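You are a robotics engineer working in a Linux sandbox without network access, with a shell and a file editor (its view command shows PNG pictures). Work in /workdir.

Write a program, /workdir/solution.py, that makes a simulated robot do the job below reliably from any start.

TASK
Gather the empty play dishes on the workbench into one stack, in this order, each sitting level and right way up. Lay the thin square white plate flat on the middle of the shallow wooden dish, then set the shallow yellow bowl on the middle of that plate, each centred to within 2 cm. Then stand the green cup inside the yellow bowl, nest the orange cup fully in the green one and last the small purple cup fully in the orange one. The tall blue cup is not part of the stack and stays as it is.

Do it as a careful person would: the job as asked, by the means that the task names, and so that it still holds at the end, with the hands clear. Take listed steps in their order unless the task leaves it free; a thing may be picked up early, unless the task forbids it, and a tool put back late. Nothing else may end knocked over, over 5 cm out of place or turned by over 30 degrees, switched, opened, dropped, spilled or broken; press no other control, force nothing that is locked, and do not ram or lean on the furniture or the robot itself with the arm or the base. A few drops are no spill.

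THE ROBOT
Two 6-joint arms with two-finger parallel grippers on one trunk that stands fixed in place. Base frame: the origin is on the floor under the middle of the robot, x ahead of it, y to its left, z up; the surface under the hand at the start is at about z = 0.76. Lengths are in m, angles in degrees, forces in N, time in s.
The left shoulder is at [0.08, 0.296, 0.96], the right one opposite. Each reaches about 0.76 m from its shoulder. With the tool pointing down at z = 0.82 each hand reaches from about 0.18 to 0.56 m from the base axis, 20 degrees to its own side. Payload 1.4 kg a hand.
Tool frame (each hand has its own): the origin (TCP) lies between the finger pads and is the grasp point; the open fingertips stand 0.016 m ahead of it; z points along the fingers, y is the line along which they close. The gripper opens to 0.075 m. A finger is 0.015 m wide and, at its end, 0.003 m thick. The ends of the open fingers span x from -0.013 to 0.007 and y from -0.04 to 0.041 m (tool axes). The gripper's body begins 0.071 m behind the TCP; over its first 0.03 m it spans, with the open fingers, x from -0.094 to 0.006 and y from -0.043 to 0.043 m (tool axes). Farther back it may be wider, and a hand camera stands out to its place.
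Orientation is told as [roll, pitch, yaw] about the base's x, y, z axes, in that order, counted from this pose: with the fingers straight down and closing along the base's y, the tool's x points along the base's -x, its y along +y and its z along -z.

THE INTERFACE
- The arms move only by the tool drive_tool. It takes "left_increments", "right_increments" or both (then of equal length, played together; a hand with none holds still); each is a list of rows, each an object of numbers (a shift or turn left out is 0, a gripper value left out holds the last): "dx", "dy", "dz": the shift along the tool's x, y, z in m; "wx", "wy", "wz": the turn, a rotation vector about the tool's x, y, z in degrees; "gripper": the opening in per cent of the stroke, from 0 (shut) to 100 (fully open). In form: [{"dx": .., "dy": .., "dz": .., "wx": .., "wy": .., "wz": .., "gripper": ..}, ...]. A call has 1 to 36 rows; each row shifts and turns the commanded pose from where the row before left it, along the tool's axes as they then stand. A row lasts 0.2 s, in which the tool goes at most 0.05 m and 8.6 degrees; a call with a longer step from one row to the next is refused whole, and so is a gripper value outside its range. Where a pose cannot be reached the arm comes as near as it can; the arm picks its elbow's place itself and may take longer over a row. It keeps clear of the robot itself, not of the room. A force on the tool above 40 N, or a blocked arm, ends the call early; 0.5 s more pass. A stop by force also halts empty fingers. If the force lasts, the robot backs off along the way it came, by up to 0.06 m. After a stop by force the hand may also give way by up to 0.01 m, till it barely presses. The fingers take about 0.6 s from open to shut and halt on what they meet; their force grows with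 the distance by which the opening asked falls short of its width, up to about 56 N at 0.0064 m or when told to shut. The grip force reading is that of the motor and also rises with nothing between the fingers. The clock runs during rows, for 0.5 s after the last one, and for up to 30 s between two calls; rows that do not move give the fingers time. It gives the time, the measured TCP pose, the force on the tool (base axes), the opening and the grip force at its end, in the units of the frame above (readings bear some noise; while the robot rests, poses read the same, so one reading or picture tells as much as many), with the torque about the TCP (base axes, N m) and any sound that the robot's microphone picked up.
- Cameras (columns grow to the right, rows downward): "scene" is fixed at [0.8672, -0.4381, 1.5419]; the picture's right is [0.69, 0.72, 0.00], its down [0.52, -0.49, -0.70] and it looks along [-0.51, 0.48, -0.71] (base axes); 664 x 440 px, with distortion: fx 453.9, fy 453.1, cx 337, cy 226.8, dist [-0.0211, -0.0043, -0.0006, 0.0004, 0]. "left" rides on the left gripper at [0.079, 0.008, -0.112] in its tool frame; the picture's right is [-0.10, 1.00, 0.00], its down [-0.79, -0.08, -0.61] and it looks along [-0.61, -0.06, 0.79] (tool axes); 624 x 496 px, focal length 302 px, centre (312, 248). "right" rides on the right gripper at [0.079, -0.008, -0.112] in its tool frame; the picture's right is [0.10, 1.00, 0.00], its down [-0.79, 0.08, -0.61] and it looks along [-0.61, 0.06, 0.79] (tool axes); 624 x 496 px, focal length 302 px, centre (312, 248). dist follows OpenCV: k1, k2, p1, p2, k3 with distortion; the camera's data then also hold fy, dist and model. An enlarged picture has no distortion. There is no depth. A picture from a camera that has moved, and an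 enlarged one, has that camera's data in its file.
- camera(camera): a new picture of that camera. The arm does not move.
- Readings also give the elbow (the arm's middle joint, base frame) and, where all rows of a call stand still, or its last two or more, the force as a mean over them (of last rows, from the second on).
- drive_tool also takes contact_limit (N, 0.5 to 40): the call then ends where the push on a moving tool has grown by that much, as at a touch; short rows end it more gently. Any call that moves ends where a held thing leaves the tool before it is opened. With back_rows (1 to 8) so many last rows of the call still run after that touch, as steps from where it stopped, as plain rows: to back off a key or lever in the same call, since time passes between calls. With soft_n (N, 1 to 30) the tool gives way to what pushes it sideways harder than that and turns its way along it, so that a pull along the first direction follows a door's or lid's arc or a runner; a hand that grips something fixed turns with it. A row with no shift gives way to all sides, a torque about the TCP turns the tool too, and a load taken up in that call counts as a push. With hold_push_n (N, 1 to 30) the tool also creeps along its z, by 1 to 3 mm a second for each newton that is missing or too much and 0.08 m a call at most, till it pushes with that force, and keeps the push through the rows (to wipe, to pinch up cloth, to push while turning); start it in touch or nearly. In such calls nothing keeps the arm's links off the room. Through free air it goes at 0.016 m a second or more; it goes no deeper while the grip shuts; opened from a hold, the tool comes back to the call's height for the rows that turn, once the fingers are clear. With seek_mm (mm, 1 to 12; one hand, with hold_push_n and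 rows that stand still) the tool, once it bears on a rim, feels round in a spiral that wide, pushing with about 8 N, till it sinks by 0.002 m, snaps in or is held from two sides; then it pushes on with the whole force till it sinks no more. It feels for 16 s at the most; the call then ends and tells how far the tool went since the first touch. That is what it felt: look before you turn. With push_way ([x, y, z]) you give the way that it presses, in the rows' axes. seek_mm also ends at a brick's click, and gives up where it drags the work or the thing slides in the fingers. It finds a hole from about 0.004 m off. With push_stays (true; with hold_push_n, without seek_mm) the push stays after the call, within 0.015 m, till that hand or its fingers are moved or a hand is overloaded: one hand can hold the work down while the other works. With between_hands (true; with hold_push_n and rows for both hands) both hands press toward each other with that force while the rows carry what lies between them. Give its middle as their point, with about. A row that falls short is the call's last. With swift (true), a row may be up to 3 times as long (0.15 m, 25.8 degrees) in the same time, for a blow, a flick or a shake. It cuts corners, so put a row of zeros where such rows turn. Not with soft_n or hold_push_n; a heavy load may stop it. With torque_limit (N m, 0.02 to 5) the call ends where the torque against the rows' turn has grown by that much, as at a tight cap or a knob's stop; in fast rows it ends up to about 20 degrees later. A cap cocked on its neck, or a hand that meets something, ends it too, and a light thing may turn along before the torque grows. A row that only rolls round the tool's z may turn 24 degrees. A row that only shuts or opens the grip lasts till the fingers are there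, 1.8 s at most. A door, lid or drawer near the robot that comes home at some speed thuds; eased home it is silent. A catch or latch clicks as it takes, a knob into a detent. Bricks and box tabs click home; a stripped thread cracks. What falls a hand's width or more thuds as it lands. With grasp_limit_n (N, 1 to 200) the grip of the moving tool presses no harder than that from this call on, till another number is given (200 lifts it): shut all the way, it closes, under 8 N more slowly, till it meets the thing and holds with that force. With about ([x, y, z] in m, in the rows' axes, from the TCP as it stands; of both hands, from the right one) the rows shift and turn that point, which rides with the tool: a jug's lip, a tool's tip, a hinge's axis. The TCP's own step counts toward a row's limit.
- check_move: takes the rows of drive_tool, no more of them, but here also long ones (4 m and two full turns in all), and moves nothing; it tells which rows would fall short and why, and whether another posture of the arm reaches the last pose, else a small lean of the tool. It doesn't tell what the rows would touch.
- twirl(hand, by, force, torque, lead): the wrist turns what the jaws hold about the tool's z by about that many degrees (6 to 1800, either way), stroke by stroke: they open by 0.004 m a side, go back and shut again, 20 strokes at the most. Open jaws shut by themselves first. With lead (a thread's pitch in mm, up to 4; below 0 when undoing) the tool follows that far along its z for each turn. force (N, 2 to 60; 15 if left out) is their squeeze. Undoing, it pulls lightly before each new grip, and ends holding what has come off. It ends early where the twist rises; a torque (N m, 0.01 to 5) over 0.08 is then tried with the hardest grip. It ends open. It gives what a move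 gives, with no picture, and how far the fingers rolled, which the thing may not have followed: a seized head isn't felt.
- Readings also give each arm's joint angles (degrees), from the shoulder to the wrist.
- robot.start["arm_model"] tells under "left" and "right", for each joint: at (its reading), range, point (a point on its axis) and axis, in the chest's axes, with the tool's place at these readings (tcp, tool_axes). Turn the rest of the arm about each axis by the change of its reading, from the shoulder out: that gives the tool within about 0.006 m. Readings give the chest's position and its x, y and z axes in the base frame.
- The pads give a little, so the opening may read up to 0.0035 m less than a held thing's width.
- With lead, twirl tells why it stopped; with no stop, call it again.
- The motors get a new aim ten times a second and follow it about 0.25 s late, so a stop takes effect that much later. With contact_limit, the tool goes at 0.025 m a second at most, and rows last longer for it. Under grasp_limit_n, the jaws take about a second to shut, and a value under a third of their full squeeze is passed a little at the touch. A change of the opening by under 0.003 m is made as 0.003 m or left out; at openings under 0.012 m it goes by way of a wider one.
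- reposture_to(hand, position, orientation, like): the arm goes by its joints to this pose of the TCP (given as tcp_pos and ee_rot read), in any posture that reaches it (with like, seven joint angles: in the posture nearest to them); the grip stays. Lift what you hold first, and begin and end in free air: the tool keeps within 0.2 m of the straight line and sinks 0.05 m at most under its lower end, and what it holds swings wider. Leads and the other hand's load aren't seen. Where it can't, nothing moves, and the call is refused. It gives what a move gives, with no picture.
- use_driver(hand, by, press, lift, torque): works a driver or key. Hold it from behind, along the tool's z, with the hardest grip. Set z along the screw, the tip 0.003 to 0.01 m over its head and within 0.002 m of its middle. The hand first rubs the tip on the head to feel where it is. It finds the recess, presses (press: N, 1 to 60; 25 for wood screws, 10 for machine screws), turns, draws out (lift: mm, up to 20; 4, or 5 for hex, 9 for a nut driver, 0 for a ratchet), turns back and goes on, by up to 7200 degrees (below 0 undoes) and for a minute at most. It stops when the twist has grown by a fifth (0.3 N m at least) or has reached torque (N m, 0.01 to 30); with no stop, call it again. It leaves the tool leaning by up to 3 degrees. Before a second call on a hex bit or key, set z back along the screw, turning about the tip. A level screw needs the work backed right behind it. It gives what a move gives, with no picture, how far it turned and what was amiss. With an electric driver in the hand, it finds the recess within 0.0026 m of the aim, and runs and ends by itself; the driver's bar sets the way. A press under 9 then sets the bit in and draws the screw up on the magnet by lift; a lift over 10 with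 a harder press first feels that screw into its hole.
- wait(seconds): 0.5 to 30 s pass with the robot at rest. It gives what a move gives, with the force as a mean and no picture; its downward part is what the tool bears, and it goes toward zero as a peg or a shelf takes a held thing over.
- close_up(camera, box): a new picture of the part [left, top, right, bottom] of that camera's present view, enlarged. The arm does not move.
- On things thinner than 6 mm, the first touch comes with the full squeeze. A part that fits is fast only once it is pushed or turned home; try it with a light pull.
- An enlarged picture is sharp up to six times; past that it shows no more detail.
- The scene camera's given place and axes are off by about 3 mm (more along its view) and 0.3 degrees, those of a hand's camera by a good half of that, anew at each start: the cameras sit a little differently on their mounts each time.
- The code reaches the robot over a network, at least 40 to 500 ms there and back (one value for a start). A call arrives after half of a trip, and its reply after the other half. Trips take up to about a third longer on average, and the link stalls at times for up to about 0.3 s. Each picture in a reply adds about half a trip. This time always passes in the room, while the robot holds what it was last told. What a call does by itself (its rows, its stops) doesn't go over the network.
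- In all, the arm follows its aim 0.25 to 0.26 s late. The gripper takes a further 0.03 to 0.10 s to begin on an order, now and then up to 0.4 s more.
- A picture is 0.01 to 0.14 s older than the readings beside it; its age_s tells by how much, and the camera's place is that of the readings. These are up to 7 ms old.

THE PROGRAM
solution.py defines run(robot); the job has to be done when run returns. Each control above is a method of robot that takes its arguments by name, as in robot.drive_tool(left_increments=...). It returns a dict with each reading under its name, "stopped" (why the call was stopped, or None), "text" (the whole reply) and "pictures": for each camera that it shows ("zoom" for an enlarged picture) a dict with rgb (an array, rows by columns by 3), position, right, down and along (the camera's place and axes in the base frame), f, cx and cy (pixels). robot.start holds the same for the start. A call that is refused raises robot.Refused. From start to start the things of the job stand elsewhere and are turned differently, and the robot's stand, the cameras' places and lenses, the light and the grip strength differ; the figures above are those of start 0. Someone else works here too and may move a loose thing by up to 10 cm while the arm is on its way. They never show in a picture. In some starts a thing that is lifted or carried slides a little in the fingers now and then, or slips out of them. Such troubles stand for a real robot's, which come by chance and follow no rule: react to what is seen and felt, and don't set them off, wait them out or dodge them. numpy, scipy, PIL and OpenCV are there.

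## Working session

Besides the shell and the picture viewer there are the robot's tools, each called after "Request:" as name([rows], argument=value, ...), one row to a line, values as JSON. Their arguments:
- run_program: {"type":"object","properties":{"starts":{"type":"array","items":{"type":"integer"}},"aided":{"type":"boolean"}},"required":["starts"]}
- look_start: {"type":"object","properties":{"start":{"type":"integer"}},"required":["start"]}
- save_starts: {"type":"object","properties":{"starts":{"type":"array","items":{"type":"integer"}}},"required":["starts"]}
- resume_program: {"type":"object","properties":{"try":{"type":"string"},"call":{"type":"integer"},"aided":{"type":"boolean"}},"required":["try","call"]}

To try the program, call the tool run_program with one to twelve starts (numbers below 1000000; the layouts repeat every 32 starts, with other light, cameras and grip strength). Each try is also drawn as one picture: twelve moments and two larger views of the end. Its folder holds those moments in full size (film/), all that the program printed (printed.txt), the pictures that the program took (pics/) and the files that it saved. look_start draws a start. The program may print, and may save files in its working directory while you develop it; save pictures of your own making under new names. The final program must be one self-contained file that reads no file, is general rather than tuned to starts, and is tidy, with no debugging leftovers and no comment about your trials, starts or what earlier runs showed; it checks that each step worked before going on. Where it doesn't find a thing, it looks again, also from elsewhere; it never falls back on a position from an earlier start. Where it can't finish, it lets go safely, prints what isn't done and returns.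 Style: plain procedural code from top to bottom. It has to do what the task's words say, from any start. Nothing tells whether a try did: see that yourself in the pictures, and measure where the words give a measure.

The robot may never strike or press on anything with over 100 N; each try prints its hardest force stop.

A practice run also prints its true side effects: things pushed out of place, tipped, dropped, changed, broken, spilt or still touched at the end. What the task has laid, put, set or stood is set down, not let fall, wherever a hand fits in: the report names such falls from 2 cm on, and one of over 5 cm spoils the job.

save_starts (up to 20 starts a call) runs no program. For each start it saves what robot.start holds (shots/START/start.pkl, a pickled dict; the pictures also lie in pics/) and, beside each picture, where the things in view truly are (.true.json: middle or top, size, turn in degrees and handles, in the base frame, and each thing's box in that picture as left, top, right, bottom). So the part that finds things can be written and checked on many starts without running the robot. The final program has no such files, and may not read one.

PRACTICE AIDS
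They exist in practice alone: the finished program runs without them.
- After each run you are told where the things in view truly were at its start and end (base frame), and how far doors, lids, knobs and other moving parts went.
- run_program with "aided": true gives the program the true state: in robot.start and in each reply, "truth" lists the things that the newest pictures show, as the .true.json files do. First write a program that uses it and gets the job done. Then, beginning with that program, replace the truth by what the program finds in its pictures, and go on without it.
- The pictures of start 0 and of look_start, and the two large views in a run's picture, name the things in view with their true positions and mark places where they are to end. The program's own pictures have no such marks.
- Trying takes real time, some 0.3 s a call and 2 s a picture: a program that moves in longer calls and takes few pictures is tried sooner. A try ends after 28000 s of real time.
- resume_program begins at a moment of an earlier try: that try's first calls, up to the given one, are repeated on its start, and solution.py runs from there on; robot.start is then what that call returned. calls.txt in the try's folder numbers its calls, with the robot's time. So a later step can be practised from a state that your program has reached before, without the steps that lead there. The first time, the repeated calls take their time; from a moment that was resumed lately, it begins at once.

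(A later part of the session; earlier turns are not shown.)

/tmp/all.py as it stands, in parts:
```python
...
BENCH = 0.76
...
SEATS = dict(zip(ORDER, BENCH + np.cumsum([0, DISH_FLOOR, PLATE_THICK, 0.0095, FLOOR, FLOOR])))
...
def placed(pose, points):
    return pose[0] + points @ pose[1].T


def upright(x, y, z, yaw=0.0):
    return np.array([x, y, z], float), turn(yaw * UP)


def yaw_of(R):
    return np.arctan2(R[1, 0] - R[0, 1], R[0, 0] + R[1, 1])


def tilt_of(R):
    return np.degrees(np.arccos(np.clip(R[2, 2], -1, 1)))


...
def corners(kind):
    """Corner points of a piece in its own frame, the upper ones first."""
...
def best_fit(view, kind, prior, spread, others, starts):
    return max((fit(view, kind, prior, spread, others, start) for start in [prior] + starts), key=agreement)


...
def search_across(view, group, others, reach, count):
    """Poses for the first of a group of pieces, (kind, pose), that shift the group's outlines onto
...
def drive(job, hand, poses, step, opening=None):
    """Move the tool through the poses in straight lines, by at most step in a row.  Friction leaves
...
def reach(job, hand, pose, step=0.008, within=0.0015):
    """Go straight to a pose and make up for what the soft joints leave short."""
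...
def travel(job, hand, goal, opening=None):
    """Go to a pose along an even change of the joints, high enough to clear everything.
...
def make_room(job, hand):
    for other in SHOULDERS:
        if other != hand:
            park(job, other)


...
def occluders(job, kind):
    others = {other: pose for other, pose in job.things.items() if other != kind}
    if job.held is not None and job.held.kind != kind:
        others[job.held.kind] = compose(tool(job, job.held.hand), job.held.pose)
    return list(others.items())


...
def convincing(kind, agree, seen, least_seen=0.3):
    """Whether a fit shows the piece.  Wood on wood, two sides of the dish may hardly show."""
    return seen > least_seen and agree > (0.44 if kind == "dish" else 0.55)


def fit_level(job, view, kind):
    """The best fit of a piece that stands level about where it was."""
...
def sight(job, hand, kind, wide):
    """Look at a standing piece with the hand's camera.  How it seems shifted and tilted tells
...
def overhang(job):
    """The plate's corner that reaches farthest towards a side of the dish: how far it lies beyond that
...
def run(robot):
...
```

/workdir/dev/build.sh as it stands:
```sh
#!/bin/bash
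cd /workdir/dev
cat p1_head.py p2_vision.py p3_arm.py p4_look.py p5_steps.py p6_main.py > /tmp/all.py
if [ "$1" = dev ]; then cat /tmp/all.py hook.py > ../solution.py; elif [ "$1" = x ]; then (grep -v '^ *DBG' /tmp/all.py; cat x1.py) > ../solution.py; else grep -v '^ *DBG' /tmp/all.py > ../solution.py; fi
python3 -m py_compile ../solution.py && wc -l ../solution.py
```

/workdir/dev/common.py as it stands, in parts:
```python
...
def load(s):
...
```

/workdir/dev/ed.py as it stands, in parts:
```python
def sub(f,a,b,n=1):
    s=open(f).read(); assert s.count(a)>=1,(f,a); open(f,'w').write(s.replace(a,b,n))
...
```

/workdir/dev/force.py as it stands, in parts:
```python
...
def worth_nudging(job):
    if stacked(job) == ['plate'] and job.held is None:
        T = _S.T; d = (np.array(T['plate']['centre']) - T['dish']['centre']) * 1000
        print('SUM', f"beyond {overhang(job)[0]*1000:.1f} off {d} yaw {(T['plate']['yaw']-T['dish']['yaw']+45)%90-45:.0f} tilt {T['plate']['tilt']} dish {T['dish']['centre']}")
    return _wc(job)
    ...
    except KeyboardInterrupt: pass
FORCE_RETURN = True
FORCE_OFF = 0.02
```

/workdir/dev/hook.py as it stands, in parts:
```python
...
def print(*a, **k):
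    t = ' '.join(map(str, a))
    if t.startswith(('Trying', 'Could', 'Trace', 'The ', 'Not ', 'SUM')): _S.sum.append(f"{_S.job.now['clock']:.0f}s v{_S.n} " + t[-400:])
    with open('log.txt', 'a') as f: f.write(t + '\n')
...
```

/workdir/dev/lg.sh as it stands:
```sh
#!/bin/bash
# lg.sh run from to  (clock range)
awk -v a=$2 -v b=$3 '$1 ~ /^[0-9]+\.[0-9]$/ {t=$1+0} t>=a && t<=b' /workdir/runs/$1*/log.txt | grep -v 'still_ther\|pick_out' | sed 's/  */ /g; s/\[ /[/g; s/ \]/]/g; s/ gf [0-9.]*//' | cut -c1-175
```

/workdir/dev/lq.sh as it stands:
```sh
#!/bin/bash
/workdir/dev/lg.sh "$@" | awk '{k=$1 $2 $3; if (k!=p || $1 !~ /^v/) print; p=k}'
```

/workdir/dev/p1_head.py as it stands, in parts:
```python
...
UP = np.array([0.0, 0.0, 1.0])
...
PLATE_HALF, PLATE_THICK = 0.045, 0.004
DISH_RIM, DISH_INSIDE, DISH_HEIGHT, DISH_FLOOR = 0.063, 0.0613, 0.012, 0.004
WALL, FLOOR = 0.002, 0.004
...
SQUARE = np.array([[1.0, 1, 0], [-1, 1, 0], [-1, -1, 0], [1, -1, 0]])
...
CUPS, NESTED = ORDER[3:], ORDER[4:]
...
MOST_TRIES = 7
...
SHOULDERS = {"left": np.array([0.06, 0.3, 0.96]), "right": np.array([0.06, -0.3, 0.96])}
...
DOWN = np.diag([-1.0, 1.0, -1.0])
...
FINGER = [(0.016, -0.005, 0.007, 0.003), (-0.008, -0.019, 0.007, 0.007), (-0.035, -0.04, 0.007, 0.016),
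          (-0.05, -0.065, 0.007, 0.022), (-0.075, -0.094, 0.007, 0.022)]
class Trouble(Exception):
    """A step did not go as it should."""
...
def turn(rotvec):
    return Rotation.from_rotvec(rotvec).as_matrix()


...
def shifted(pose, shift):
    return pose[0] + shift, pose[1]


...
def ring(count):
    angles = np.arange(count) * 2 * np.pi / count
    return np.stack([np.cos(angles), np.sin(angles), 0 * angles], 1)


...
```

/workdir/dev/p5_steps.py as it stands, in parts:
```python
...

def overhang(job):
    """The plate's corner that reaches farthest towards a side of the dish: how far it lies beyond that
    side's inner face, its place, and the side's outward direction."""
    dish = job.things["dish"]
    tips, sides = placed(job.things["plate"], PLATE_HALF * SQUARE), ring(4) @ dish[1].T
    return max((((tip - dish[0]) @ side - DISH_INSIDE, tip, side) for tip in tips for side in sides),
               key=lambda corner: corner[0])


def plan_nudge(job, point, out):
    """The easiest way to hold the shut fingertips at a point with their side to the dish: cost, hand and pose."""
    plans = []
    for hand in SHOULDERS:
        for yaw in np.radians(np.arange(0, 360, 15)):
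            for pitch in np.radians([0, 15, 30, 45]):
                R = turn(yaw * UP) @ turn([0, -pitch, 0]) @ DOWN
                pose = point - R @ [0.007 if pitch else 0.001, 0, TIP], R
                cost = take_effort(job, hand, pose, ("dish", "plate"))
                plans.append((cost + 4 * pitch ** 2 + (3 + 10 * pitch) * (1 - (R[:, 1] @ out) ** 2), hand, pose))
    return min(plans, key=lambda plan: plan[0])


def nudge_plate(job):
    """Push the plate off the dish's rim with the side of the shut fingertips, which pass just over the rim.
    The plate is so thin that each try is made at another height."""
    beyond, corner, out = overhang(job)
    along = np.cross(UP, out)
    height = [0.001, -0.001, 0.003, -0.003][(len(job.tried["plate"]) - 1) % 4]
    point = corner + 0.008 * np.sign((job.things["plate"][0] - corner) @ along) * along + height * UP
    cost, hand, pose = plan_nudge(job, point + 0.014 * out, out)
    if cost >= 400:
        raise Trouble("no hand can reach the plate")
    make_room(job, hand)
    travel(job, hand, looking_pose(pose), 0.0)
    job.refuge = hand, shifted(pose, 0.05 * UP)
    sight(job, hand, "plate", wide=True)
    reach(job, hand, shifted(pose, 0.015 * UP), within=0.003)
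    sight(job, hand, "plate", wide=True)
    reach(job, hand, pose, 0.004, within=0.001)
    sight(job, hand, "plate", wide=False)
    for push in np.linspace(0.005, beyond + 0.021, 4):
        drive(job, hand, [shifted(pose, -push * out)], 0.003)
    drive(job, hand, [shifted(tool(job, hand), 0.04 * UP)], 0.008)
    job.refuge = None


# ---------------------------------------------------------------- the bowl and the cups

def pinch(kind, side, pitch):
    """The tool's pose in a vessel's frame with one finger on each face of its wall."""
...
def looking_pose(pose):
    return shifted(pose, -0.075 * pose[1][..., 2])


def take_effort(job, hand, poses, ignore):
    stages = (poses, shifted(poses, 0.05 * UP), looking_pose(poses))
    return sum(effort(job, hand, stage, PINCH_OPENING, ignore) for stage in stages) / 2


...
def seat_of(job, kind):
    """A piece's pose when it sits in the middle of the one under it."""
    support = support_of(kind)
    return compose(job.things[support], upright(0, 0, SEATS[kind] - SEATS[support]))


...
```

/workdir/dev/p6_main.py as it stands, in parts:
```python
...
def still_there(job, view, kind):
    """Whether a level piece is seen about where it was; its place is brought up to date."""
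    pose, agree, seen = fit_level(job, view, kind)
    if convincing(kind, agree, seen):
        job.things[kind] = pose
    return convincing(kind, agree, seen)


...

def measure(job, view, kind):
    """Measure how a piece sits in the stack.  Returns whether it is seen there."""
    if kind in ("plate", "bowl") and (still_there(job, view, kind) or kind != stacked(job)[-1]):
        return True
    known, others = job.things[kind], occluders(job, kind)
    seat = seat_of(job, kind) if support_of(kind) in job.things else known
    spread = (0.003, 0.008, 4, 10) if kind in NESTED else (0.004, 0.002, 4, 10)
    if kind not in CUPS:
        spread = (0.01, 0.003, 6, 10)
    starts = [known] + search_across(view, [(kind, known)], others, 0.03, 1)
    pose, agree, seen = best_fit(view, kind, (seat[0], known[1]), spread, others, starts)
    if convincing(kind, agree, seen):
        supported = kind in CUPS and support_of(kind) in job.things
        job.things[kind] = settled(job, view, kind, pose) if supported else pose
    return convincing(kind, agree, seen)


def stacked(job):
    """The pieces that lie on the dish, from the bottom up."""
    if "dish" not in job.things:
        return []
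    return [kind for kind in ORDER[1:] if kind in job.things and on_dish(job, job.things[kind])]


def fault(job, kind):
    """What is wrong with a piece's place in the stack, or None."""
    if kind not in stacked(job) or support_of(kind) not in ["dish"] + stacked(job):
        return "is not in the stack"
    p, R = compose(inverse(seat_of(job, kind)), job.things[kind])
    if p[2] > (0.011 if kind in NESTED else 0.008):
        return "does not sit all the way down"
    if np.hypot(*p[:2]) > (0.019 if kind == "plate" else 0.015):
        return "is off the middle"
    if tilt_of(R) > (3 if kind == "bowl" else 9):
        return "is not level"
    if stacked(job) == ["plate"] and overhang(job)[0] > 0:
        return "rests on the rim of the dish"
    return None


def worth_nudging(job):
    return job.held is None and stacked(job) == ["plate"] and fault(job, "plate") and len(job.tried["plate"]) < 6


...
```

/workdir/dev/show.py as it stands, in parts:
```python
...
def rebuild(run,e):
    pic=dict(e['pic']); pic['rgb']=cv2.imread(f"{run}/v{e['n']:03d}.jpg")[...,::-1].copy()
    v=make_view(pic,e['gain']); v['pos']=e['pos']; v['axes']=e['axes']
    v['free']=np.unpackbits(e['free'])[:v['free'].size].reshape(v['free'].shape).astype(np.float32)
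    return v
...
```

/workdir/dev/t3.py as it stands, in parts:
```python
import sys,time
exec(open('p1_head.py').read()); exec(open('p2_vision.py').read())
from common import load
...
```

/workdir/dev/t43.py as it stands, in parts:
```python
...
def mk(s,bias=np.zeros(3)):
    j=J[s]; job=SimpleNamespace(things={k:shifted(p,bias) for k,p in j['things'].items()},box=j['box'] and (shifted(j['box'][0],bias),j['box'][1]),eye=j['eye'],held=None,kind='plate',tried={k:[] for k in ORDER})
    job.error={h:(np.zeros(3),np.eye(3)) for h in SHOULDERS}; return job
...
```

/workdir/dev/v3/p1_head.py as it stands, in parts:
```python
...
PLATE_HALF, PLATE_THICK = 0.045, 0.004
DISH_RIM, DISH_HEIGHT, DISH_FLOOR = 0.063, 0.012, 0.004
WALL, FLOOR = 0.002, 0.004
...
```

```bash
cd /workdir/dev; ./lq.sh 062_start203 205 305 | grep -vE 'park|fit_level' | cut -c1-165; echo; ./lq.sh 062_start209 150 160 | cut -c1-165; python3 show.py 062_start203 30 31 32 33 35 38; python3 -c "
import cv2
a=cv2.imread('/tmp/a.png'); cv2.imwrite('/tmp/a.png',cv2.resize(a,None,fx=0.75,fy=0.75))"
```

```text
 213.8 nudge_plate:travel l rows 31 at [428.7 220.7 856.4] miss [0.9 -3. -1.6] F [0.2 0.1 1.4] open 0.0 q [-13 38 80 63 -3 3] 
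 v031 sight plate a 1.00 s 0.73 dp [4.7 3.6 -12.3] dr [0.3 4. 3.1] | true [485. 179. 770.] tilt 5 err [4.4 8.9 -16.3]
 error left [-10.4 9.9 -1.8] [1.8 -5.1 -2.5]
 217.6 nudge_plate:reach l rows 10 at [426.4 223.3 796.4] miss [-1.5 -0.5 -1.6] F [-6.7 0. 1.] open 0.0 q [-12 49 78 58 -3 1] 
 v032 sight plate a 0.99 s 0.39 dp [-6.5 2.6 -1.] dr [0.2 0.9 0.5] | true [485. 179. 770.] tilt 5 err [-6.9 7.9 -5.]
 error left [-4. 7.8 -1.7] [1.6 -5.9 -3.]
 220.3 nudge_plate:reach l rows 5 at [431.3 223.1 789.5] miss [3.4 -0.6 6.5] F [2.7 -1.6 4.3] open 0.0 q [-12 49 79 56 -3 1] 
 221.7 nudge_plate:reach l rows 3 at [422. 225.5 782.] miss [-5.9 1.8 -1.] F [0.8 -1.4 3.3] open 0.0 q [-11 50 81 56 -3 1] 
 223.0 nudge_plate:reach l rows 3 at [423.8 224.3 782.4] miss [-4.1 0.6 -0.6] F [-6.4 1.1 2.] open 0.0 q [-12 50 80 56 -3 1] 
 224.3 nudge_plate:reach l rows 3 at [428.7 223. 783.4] miss [0.8 -0.7 0.4] F [4. -0.3 -0.8] open 0.0 q [-12 50 80 55 -3 0] 
 225.4 nudge_plate:reach l rows 2 at [429.7 223.7 783.2] miss [1.8 0. 0.2] F [1.3 -1.6 -0.3] open 0.0 q [-12 49 81 54 -3 1] 
 v033 sight plate a 0.00 s 0.34 dp [0. 0. 0.] dr [-0. 0. -0.] | true [465. 175. 789.] tilt 38 err [19.5 9.3 -23.]
Trying again: the plate is not where it was.
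 228.2 back_off:drive l rows 8 at [431.6 223.1 829.7] miss [3.7 -0.6 -3.3] F [0.1 -0.1 -2.2] open 0.0 q [-12 46 76 63 -3 1] 
 v035 measure plate a 0.31 s 1.00 dp [-7.8 -0.4 0.3] dr [-1.3 3.2 -6.5] | true [472. 174. 772.] tilt 7 err [34.5 -1.5 -5.7]
SEAT pl 42/40mm 6.4/7d
SUM beyond 26.4 off [-40. 2. 6.] yaw -1 tilt 7 dish [0.512, 0.172, 0.766]
 246.5 nudge_plate:travel l rows 33 at [408.8 149.5 857.8] miss [-0.9 1.1 -0.9] F [0.2 1. 1.4] open 0.0 q [-16 33 90 62 -3 -94] 
 v036 sight plate a 0.98 s 0.72 dp [5.3 5.5 3.6] dr [-0.3 -3.8 -1.] | true [472. 174. 772.] tilt 7 err [6. 8.6 -0.4]
 error left [-2.8 0.6 -1.2] [1.8 -2.1 -2.]
 250.1 nudge_plate:reach l rows 9 at [407.6 146.3 798.7] miss [-2.1 -2.1 0.1] F [0.3 -1.1 1.] open 0.0 q [-16 35 102 45 -3 -93] 
 v037 sight plate a 0.95 s 0.63 dp [1.5 2.4 -2.4] dr [0.5 -1.4 0.4] | true [472. 174. 772.] tilt 7 err [2.3 5.5 -6.5]
 error left [-3.6 -1. 3.2] [1.3 -0.7 -2.4]
 253.2 nudge_plate:reach l rows 6 at [410. 148.8 783.8] miss [0.3 0.4 0.1] F [-1.9 0.1 1.4] open 0.0 q [-16 37 104 40 -2 -93] 
 v038 sight plate a 0.91 s 0.62 dp [0.1 -0.2 0.3] dr [-0. -0.1 -0.] | true [472. 174. 772.] tilt 7 err [0.8 2.9 -3.8]
 error left [-3.7 -0.8 2.9] [1.3 -0.7 -2.4]
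 255.0 nudge_plate:drive l rows 3 at [413.7 149. 783.5] miss [-0.9 1.1 -0.1] F [-2.8 0.9 0.7] open 0.0 q [-16 38 102 40 -1 -93] 
 257.1 nudge_plate:drive l rows 7 at [430. 146.4 782.7] miss [1.3 -0.1 -0.9] F [-4.5 1. 1.2] open 0.0 q [-15 40 98 42 -1 -93] 
 259.0 nudge_plate:drive l rows 6 at [439.7 144.4 785.] miss [-3. -0.7 1.4] F [-5.3 0.2 0.8] open 0.0 q [-15 42 93 45 -1 -92] 
 261.1 nudge_plate:drive l rows 7 at [455.5 142.9 785.1] miss [-1.3 -0.8 1.5] F [-4.5 0.2 1.1] open 0.0 q [-15 45 88 47 -2 -92] 
 263.3 nudge_plate:drive l rows 7 at [457.9 143.8 822.] miss [2.4 0.9 -3.1] F [0.2 -0.3 -1.3] open 0.0 q [-15 41 86 53 -2 -92] 
SEAT pl 21/20mm 0.0/5d
SUM beyond 6.4 off [-20. 1. 4.] yaw 3 tilt 5 dish [0.53, 0.174, 0.766]
 281.3 nudge_plate:travel l rows 31 at [449.1 212.9 854.9] miss [-2.5 -2.1 -3.] F [-2.3 1.1 1.2] open 0.0 q [-17 37 85 59 -2 70] 
 v041 sight plate a 0.50 s 0.85 dp [-8.7 -11.3 -3.3] dr [0.7 3.2 0.2] | true [510. 175. 770.] tilt 5 err [-7.3 -7.5 -5.3]
 error left [-0.3 11.9 1.6] [0.4 -4.1 -2.4]
 284.9 nudge_plate:reach l rows 9 at [453.4 215. 799.6] miss [1.7 -0. 1.7] F [-3.4 3.1 0.7] open 0.0 q [-19 45 84 54 -1 69] 
 v042 sight plate a 0.91 s 0.74 dp [-4.2 0.9 0.1] dr [0.2 0. 0.2] | true [510. 175. 770.] tilt 5 err [-2.9 4.7 -2.]
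 error left [3.9 11.3 1.4] [0.2 -4.2 -2.6]
 288.0 nudge_plate:reach l rows 6 at [452.3 215.3 783.6] miss [0.7 0.3 0.6] F [-1. 0.7 1.4] open 0.0 q [-19 46 87 51 -2 68] 
 v043 sight plate a 0.91 s 0.76 dp [-1.1 -0.6 -0.5] dr [-0.2 0.1 0.] | true [510. 175. 770.] tilt 5 err [0.2 3.3 -2.5]
 error left [5. 11.9 1.9] [0.4 -4.3 -2.6]
 289.7 nudge_plate:drive l rows 3 at [456.4 214.4 783.5] miss [-0.2 -0.5 0.5] F [-2.2 0.9 1.6] open 0.0 q [-19 47 85 52 -2 69] 
 291.2 nudge_plate:drive l rows 4 at [464.3 213.8 783.2] miss [0.2 -0.8 0.2] F [-5. 1.4 -0.4] open 0.0 q [-19 48 83 53 -2 69] 
 292.8 nudge_plate:drive l rows 4 at [468.2 214.5 783.6] miss [-3.3 0.2 0.6] F [-5.4 0.6 0.5] open 0.0 q [-19 49 80 55 -2 69] 
 294.5 nudge_plate:drive l rows 5 at [477.6 215.1 784.2] miss [-1.4 1.1 1.2] F [-7. 1.8 2.] open 0.0 q [-18 52 76 57 -2 69] 
 296.6 nudge_plate:drive l rows 7 at [481.3 214.9 820.7] miss [3.7 -0.2 -3.5] F [-1.4 -0.7 -1.] open 0.0 q [-18 48 73 62 -2 69] 
SEAT pl 17/17mm 0.0/5d
SUM beyond 2.5 off [-17. 2. 4.] yaw 2 tilt 5 dish [0.542, 0.172, 0.766]

 157.4 park:travel l rows 36 at [327.5 515.8 1052.9] miss [41.1 -10.6 -15.8] F [0.5 0.9 -3.1] open 49.7 q [41 2 87 63 -3 -2] 
 159.2 park:travel l rows 5 at [287.4 526.4 1071.9] miss [1. 0. 3.2] F [-0.9 -1.3 -2.9] open 49.7 q [46 0 84 69 -2 2] 
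 v028 fit_level dish a 0.96 s 0.97 dp [-0. 0.1 0.2] dr [-0.1 0.3 0.1] | true [528. -4. 766.] tilt 0 err [5.8 -2.7 -0.3]
 v028 fit_level plate a 0.71 s 1.00 dp [9.2 -5. -0.1] dr [-0. -0.1 9.5] | true [541. -8. 770.] tilt 5 err [2. -3.7 -4.1]
SEAT pl 10/14mm 0.0/5d
 v027 fit_level bowl a 0.95 s 1.00 dp [0. -0. -0.] dr [0. 0. -0.8] | true [539. 180. 781.] tilt 0 err [6.1 -2. -0.5]
 v027 fit_level green a 0.96 s 1.00 dp [0.2 0.1 -0.] dr [0. -0.1 -0.6] | true [383. 143. 790.] tilt 0 err [6.4 -3.4 -0.]
 v027 fit_level orange a 0.94 s 1.00 dp [0. 0.1 -0.] dr [0. 0. -0.4] | true [383. -144. 788.] tilt 0 err [7.4 -2.8 -0.]
 v027 fit_level purple a 0.84 s 1.00 dp [0.2 0.1 0.] dr [0. 0. -0.] | true [369. -21. 786.] tilt 0 err [6.3 -2.9 0.]
SUM beyond -1.7 off [13. -4. 4.] yaw 9 tilt 5 dish [0.528, -0.004, 0.766]
```

View /tmp/a.png

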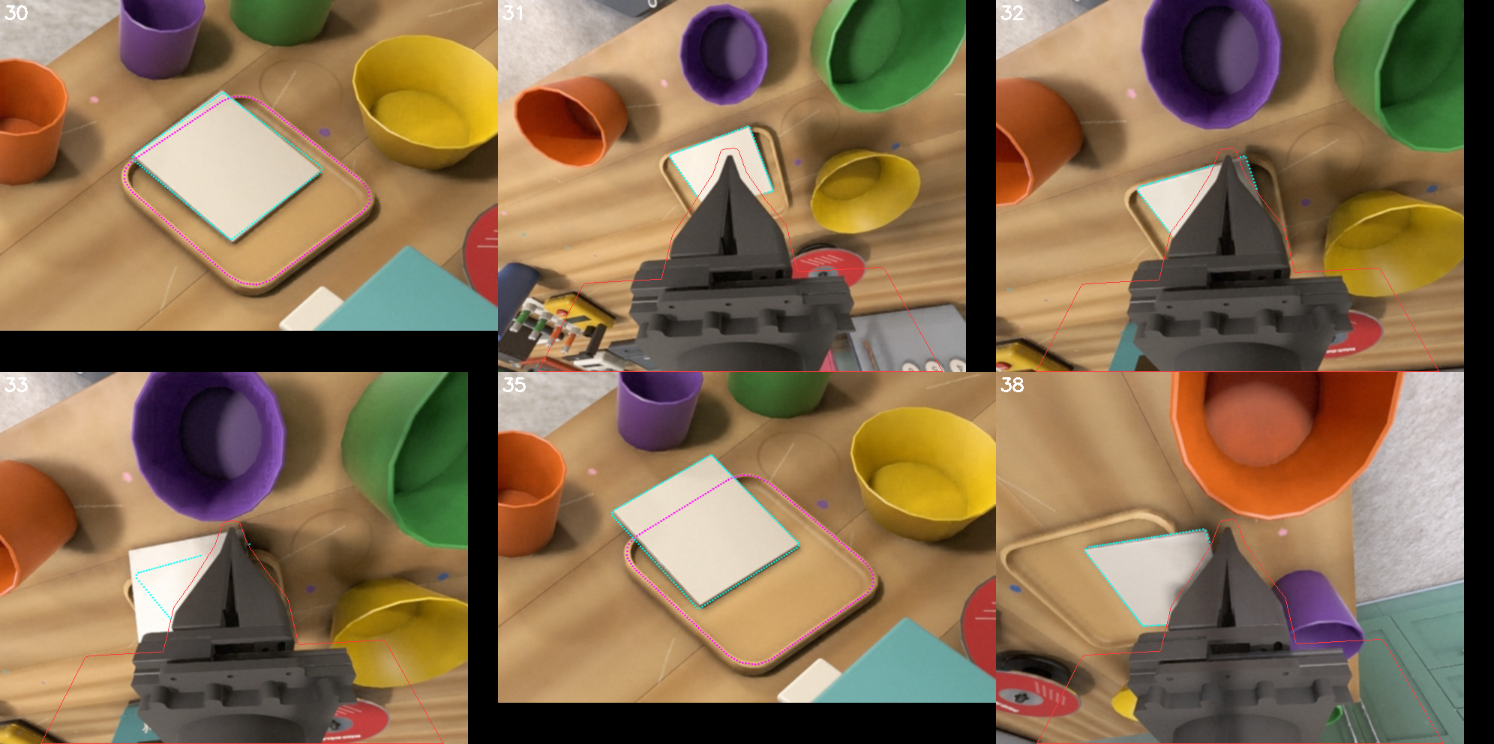

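```bash
cd /workdir/dev; cat > t49.py <<'EOF'
import sys,pickle,glob,os
os.environ['OMP_NUM_THREADS']='1'
from multiprocessing import Pool
for f in ('p1_head','p2_vision','p3_arm','p4_look','p5_steps','p6_main'): exec(open(f'/workdir/dev/{f}.py').read())
exec(open('/workdir/dev/show.py').read().split('\n',2)[2].split('if __name__')[0])
np.set_printoptions(precision=1,suppress=True,linewidth=200)
def one(run):
    try: log=pickle.load(open(run+'/fits.pkl','rb'))
    except Exception: return []
    out=[]; done=set(); last=None
    for e in log:
        T=e['T']
        if e['kind']=='plate' and e['by'] in('fit_level','still_there') and e['prior'][0][2]<0.8 and e['n'] not in done and 'plate' in T and np.hypot(*(np.array(T['bowl']['centre'])-T['dish']['centre'])[:2])>0.08 and e['pos'][2]>1.3:
            done.add(e['n'])
            if T['plate']['centre']==last: continue
            last=T['plate']['centre']
            v=rebuild(run,e); best=lambda k:max([x for x in log if x['n']==e['n'] and x['kind']==k and x['by'] in('fit_level','still_there')],key=lambda x:x['result'][1],default=None)
            if best('dish') is None: continue
            d=best('dish')['result'][0]; dish=upright(*d[0][:2],BENCH,yaw_of(d[1]))
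            (p,R),a0,_=best('plate')['result']; known=upright(*p[:2],SEATS['plate'],yaw_of(R))
            job=SimpleNamespace(things={'dish':dish,'plate':known}); b0=overhang(job)[0]
            starts=search_across(v,[('plate',known)],e['others'],0.03,1)
            (p,R),a,s=best_fit(v,'plate',known,(0.01,0.001,6,10),e['others'],starts)
            ray=v['pos']-p; p=p+ray/ray[2]*(SEATS['plate']-placed((p,R),corners('plate'))[:,2].min())
            job.things['plate']=p,R; b1=overhang(job)[0]
            tj=SimpleNamespace(things={'dish':upright(*T['dish']['centre'],np.radians(T['dish']['yaw'])),'plate':upright(*T['plate']['centre'],np.radians(T['plate']['yaw']))})
            out.append((int(run[-12:-9]),int(run[-3:]),T['plate']['tilt'],overhang(tj)[0]*1000,a0*100,b0*1000,a*100,tilt_of(R),b1*1000))
    return out
if __name__=='__main__':
    runs=sorted(r for r in glob.glob('/workdir/runs/0[456]*_start???'))
    with Pool(2) as p: R=np.array(sum(p.map(one,runs),[]))
    print('run start truetilt truebeyond a_level b_level a_free tilt b_free'); print(R[R[:,2]>1]); F=R[R[:,2]<=1]; print(len(F)); print(F[np.argsort(-F[:,7])][:12]); print(F[np.argsort(-F[:,8])][:8]); print(np.percentile(F[:,4],[0,5,20]))
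EOF
time python3 t49.py
```

```text
run start truetilt truebeyond a_level b_level a_free tilt b_free
[[ 59.  302.    5.    9.3  69.6   4.9 100.    5.5   9.9]
 [ 60.  204.    4.    1.6  70.8   1.8  98.4   4.3   1. ]
 [ 60.  205.    4.    2.2  84.9   2.  100.    4.5   2. ]
 [ 60.  302.    5.   21.2  61.1  17.4 100.    5.6  22.5]
 [ 62.  203.    5.    7.3  56.9   8.8  94.2   5.1   5.9]
 [ 62.  203.    7.   24.5  50.6  30.8  90.3   6.7  24.5]
 [ 62.  203.    5.    6.   64.7   6.4  89.6   4.8   5.1]
 [ 62.  203.    5.    2.3  65.4   2.5  94.3   4.7   0.7]
 [ 62.  208.    5.   14.1  69.7  13.8  96.3   7.5  13.5]
 [ 62.  209.    5.    1.   71.1  -1.7 100.    4.5   1.3]
 [ 62.  305.    5.    0.3  66.7   1.4  97.2   4.4   1.2]]
86
[[ 59.  216.    0.   -0.5  84.6  -0.8  87.1   3.7  -0.8]
 [ 61.  228.    0.  -12.5  99.3 -11.8  97.    3.3  -6.5]
 [ 51.  228.    0.  -13.8  99.4 -13.6  96.8   3.3 -11.3]
 [ 60.  205.    0.   -0.5  95.9  -0.6  94.8   3.3  -0.8]
 [ 49.  206.    0.  -10.6  98.4 -11.   97.6   3.   -9.4]
 [ 62.  208.    0.   -0.3  87.2   0.5  89.3   2.6   1.3]
 [ 59.  213.    0.   -1.2  77.4  -3.1  91.6   2.5   0.5]
 [ 50.  213.    0.   -1.7  73.8  -1.3  90.4   2.5  -0. ]
 [ 58.  305.    0.   -2.4  99.6  -1.8  99.9   1.7  -2. ]
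 [ 59.  305.    0.   -3.4  99.5  -3.1  99.9   1.7  -3.2]
 [ 58.  305.    0.   -3.6  99.6  -3.9  99.9   1.7  -4. ]
 [ 62.  305.    0.   -0.8  98.6  -0.3  99.1   1.7  -0.3]]
[[ 62.  208.    0.   -0.3  87.2   0.5  89.3   2.6   1.3]
 [ 60.  310.    0.   -1.3  90.6  -0.3  97.7   1.7   0.6]
 [ 62.  302.    0.   -0.3  88.7   0.1  92.4   0.8   0.6]
 [ 59.  213.    0.   -1.2  77.4  -3.1  91.6   2.5   0.5]
 [ 54.  261.    0.   -1.9  85.6  -2.3  89.8   1.2   0.2]
 [ 50.  213.    0.   -1.7  73.8  -1.3  90.4   2.5  -0. ]
 [ 62.  305.    0.   -0.8  98.6  -0.3  99.1   1.7  -0.3]
 [ 50.  216.    0.   -1.2  84.8  -0.6  88.3   1.3  -0.3]]
[73.8 85.  92.8]
real	0m25.695s
user	0m34.784s
sys	0m1.287s
```

```bash
cd /workdir/dev; cat > /tmp/e.py <<'EOF'
from ed import *
s=open('p5_steps.py').read()
a=s.index('def overhang'); b=s.index('# ---------------------------------------------------------------- the bowl')
s=s[:a]+'''def plan_nudge(job, point, out):
    """The easiest way for the shut fingers to come at a point over the dish's rim from outside: cost, hand and
    pose.  Their front has to lean inwards, so that it meets the plate up there before it meets the rim."""
    cuts = [[(x, y, z) for x in (low, high) for y in (-thick, thick)] for z, low, high, thick in FINGER[:2]]
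    edges = np.linspace(*cuts, 25).reshape(-1, 3)
    R = np.array([turn(lean * np.cross(out, UP)) @ turn(aside * out) @ turn(yaw * UP) @ DOWN
                  for lean in np.radians(np.arange(-36, 19, 6)) for aside in np.radians(np.arange(-45, 46, 15))
                  for yaw in np.radians(np.arange(0, 360, 15))])
    points = np.einsum("kij,nj->kni", R, edges)
    heights = points[..., 2] - points[..., 2].min(1, keepdims=True)
    at_plate, at_rim = (np.where(heights < height, -points @ out, -1) for height in (0.01, 0.005))
    p = point - points[np.arange(len(R)), at_plate.argmax(1)]
    steep = 1000 * (abs(at_plate.max(1) - at_rim.max(1) - 0.0047) > 0.0013)
    costs = {hand: take_effort(job, hand, (p, R), ("dish", "plate")) + steep + 2 * R[:, :, 0] @ out for hand in SHOULDERS}
    hand = min(costs, key=lambda hand: costs[hand].min())
    return costs[hand].min(), hand, (p[costs[hand].argmin()], R[costs[hand].argmin()])


def nudge_plate(job):
    """Push the plate's outermost corner off the dish's rim."""
    dish, plate = job.things["dish"], job.things["plate"]
    corner, out = max(((corner, out) for corner in placed(plate, PLATE_HALF * SQUARE) for out in ring(4) @ dish[1].T),
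                      key=lambda pair: (pair[0] - dish[0]) @ pair[1])
    along = np.cross(UP, out)
    start = max((corner - dish[0]) @ out, DISH_RIM) + 0.013
    point = dish[0] + start * out + 0.9 * ((corner - dish[0]) @ along) * along + (DISH_HEIGHT + PLATE_THICK) * UP
    cost, hand, pose = plan_nudge(job, point, out)
    if cost >= 400:
        raise Trouble("no hand can reach the plate")
    make_room(job, hand)
    travel(job, hand, looking_pose(pose), 0.0)
    job.refuge = hand, shifted(pose, 0.05 * UP)
    sight(job, hand, "plate", wide=True)
    reach(job, hand, shifted(pose, 0.018 * UP), within=0.003)
    sight(job, hand, "plate", wide=False)
    reach(job, hand, pose, 0.004, within=0.002)
    pushed = shifted(pose, (DISH_RIM - 0.008 - start) * out)
    drive(job, hand, [shifted(pushed, 0.008 * out)], 0.003)
    drive(job, hand, [pushed], 0.002)
    drive(job, hand, [shifted(pushed, 0.008 * out), shifted(pushed, 0.008 * out + 0.04 * UP)], 0.008)
    job.refuge = None


'''+s[b:]
open('p5_steps.py','w').write(s)
sub('p1_head.py','DISH_RIM, DISH_INSIDE, DISH_HEIGHT, DISH_FLOOR = 0.063, 0.0613, 0.012, 0.004','DISH_RIM, DISH_HEIGHT, DISH_FLOOR = 0.063, 0.012, 0.004')
sub('p6_main.py','''def measure(job, view, kind):
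    """Measure how a piece sits in the stack.  Returns whether it is seen there."""
    if kind in ("plate", "bowl") and (still_there(job, view, kind) or kind != stacked(job)[-1]):
''','''def measure_plate(job, view):
    """Measure the bare plate, which lies flat on the dish's floor or slants up from there to the rim."""
    p, R = job.things["plate"]
    job.things["plate"] = upright(*p[:2], SEATS["plate"], yaw_of(R))
    flat, flat_agree, _ = fit_level(job, view, "plate")
    others = occluders(job, "plate")
    starts = search_across(view, [("plate", flat)], others, 0.03, 1)
    (p, R), agree, seen = best_fit(view, "plate", flat, (0.01, 0.001, 6, 10), others, starts)
    ray = view["pos"] - p
    slanted = p + ray / ray[2] * (SEATS["plate"] - placed((p, R), corners("plate"))[:, 2].min()), R
    job.things["plate"] = slanted if agree > flat_agree + (0.08 if tilt_of(R) > 3.5 else 0.3) else flat
    return convincing("plate", max(agree, flat_agree), seen)


def measure(job, view, kind):
    """Measure how a piece sits in the stack.  Returns whether it is seen there."""
    if stacked(job) == ["plate"]:
        return measure_plate(job, view)
    if kind in ("plate", "bowl") and (still_there(job, view, kind) or kind != stacked(job)[-1]):
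''')
sub('p6_main.py','''    if tilt_of(R) > (3 if kind == "bowl" else 9):
        return "is not level"
    if stacked(job) == ["plate"] and overhang(job)[0] > 0:
        return "rests on the rim of the dish"
''','''    if tilt_of(R) > (9 if kind in CUPS else 3):
        return "is not level"
''')
sub('p6_main.py','''len(job.tried["plate"]) < 6''','''len(job.tried["plate"]) < MOST_TRIES - 1''')
EOF
PYTHONPATH=. python3 /tmp/e.py
cat > t47.py <<'EOF'
exec(open('/workdir/dev/t43.py').read().split("def one")[0])
import time
def one(s):
    job=mk(s); out=[]
    job.things['plate']=seat_of(job,'plate'); d=job.things['dish']
    for side in ring(4)@d[1].T:
        for a in (-0.03,0.03):
            t=time.time(); c,hand,pose=plan_nudge(job,d[0]+0.078*side+a*np.cross(UP,side)+0.016*UP,side)
            out.append((s,c,side[0],tilt_of(pose[1]@DOWN),pose[1][:,0]@side,pose[1][:,2]@side,time.time()-t))
    return out
if __name__=='__main__':
    with Pool(2) as p: R=np.array(sum(p.map(one,sorted(J)[:40]),[]))
    print(len(R),(R[:,1]>400).mean(),np.percentile(R[:,1],[50,80,90,97])); print(R[:16]); print(R[R[:,1]>400][:,:3].T)
EOF
time python3 t47.py
```

```text
320 0.159375 [   1.85    8.04 1004.93 1011.7 ]
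[[   0.      1.57    0.21   30.      0.31    0.      0.31]
 [   0.      1.37    0.21   30.54    0.26   -0.09    0.29]
 [   0.      1.69   -0.98   41.41    0.48   -0.43    0.3 ]
 [   0.      0.74   -0.98   30.54   -0.26    0.09    0.29]
 [   0.      0.41   -0.21   30.     -0.64   -0.5     0.32]
 [   0.      0.59   -0.21   38.61   -0.57   -0.57    0.31]
 [   0.   1008.53    0.98   47.74    0.8     0.22    0.29]
 [   0.   1010.2     0.98   18.      0.2     0.31    0.31]
 [   1.      0.2    -1.     38.61   -0.58   -0.57    0.29]
 [   1.    501.78   -1.     33.23   -0.67   -0.48    0.3 ]
 [   1.     -0.11   -0.07   33.23   -0.67   -0.48    0.29]
 [   1.      1.67   -0.07   45.52    0.42   -0.51    0.29]
 [   1.   1011.07    1.     47.74    0.71    0.22    0.29]
 [   1.   1015.54    1.     47.74    0.71    0.22    0.28]
 [   1.      2.55    0.07   45.      0.44   -0.      0.29]
 [   1.      2.28    0.07   30.54    0.39   -0.09    0.28]]
[[   0.      0.      1.      1.      1.      2.      3.      3.      4.      4.      6.      7.     10.     11.     12.     13.     13.     14.     16.     18.     18.     19.     20.     20.
    20.     21.     22.     23.     23.     24.     24.     28.     29.     29.     29.     29.     30.     30.     31.     31.    100.    100.    102.    102.    102.    103.    104.    104.
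   105.    106.    107.  ]
 [1008.53 1010.2   501.78 1011.07 1015.54 1004.92  504.85 1005.87 1018.53  509.34 1006.28  502.34 1007.02  502.92 1007.1  1521.62 1521.6  1004.43 1004.75 1005.86 1004.71 1006.7   503.93 1012.54
  1520.5  1004.98 1007.22 1005.82 1006.57 1005.44 1006.81 1008.25  507.62  508.13 1018.94  509.48  508.89  510.13 1018.93 1009.36 1017.02  508.59 1005.25 1508.24 1006.2   502.34  512.67 1006.04
  1006.53 1007.02  502.92]
 [   0.98    0.98   -1.      1.      1.      0.88    0.98    0.98    0.97    0.97    0.92    0.      0.92    0.07    0.86    1.      1.      0.97    0.87    0.99    0.99    0.99   -0.99    0.99
     0.99    0.81    0.82    1.      1.      0.97    0.97    0.99    0.47    0.47    0.88    0.88    1.      1.      0.95    0.95    0.97    0.97    0.39    0.92    0.92    0.      0.97    0.97
     0.95    0.92    0.07]]
real	0m47.812s
user	1m25.724s
sys	0m6.255s
```

```bash
cd /workdir/dev; sed -i 's/np.arange(-36, 19, 6)/np.arange(-12, 43, 6)/' p5_steps.py; python3 t47.py
```

```text
320 0.10625 [   0.35    2.48  501.2  1004.03]
[[   0.     -0.3     0.21   41.41   -0.59    0.43    0.28]
 [   0.     -0.65    0.21   38.61   -0.72    0.57    0.29]
 [   0.      1.91   -0.98   30.54    0.4    -0.09    0.29]
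 [   0.      0.74   -0.98   30.54   -0.26    0.09    0.29]
 [   0.     -0.65   -0.21   38.61   -0.76    0.57    0.29]
 [   0.     -0.4    -0.21   41.41   -0.8     0.43    0.29]
 [   0.      2.18    0.98   44.12   -0.75    0.65    0.3 ]
 [   0.   1002.7     0.98   42.     -0.74    0.67    0.29]
 [   1.      2.36   -1.     30.54    0.27   -0.09    0.29]
 [   1.    504.42   -1.     46.24    0.43   -0.15    0.29]
 [   1.      2.45   -0.07   30.54    0.27   -0.09    0.33]
 [   1.      0.55   -0.07   52.24   -0.7     0.35    0.3 ]
 [   1.   1004.38    1.     49.94   -0.39    0.58    0.29]
 [   1.   1006.25    1.     49.94   -0.39    0.58    0.3 ]
 [   1.      1.83    0.07   49.76   -0.27    0.29    0.29]
 [   1.      0.46    0.07   52.24   -0.42    0.35    0.3 ]]
[[   0.      1.      1.      1.      2.      3.      4.      6.     10.     11.     13.     13.     14.     15.     18.     18.     19.     20.     20.     20.     21.     22.     24.     29.
    29.     31.     31.    102.    102.    102.    104.    105.    106.    107.  ]
 [1002.7   504.42 1004.38 1006.25 1002.2   502.65 1005.6   504.07  506.39  501.17 1007.9  1010.5  1002.17  504.09 1002.29  501.46  503.37  504.5  1007.02 1006.43 1002.13 1003.17 1002.72 1014.06
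   507.1  1010.83 1005.35 1002.58 1003.76 1002.28 1002.38 1002.75  506.39  501.17]
 [   0.98   -1.      1.      1.      0.88    0.98    0.97    0.92    0.92    0.07    1.      1.      0.97    0.91    0.99    0.99    0.99   -0.99    0.99    0.99    0.81    0.82    0.97    0.88
    -0.88    0.95    0.95    0.39    0.92    0.92    0.97    0.95    0.92    0.07]]
```

```bash
cd /workdir/dev; sed -i 's/^FORCE_RETURN = True/FORCE_RETURN = False/; s/beyond {overhang(job)\[0\]\*1000:.1f}/seen {tilt_of(job.things['"'plate'"'][1]):.1f}/' force.py; ./build.sh dev; cat force.py >> ../solution.py; grep -n seen force.py
```

```text
1735 ../solution.py
9:        print('SUM', f"seen {tilt_of(job.things['plate'][1]):.1f} off {d} yaw {(T['plate']['yaw']-T['dish']['yaw']+45)%90-45:.0f} tilt {T['plate']['tilt']} dish {T['dish']['centre']}")
```

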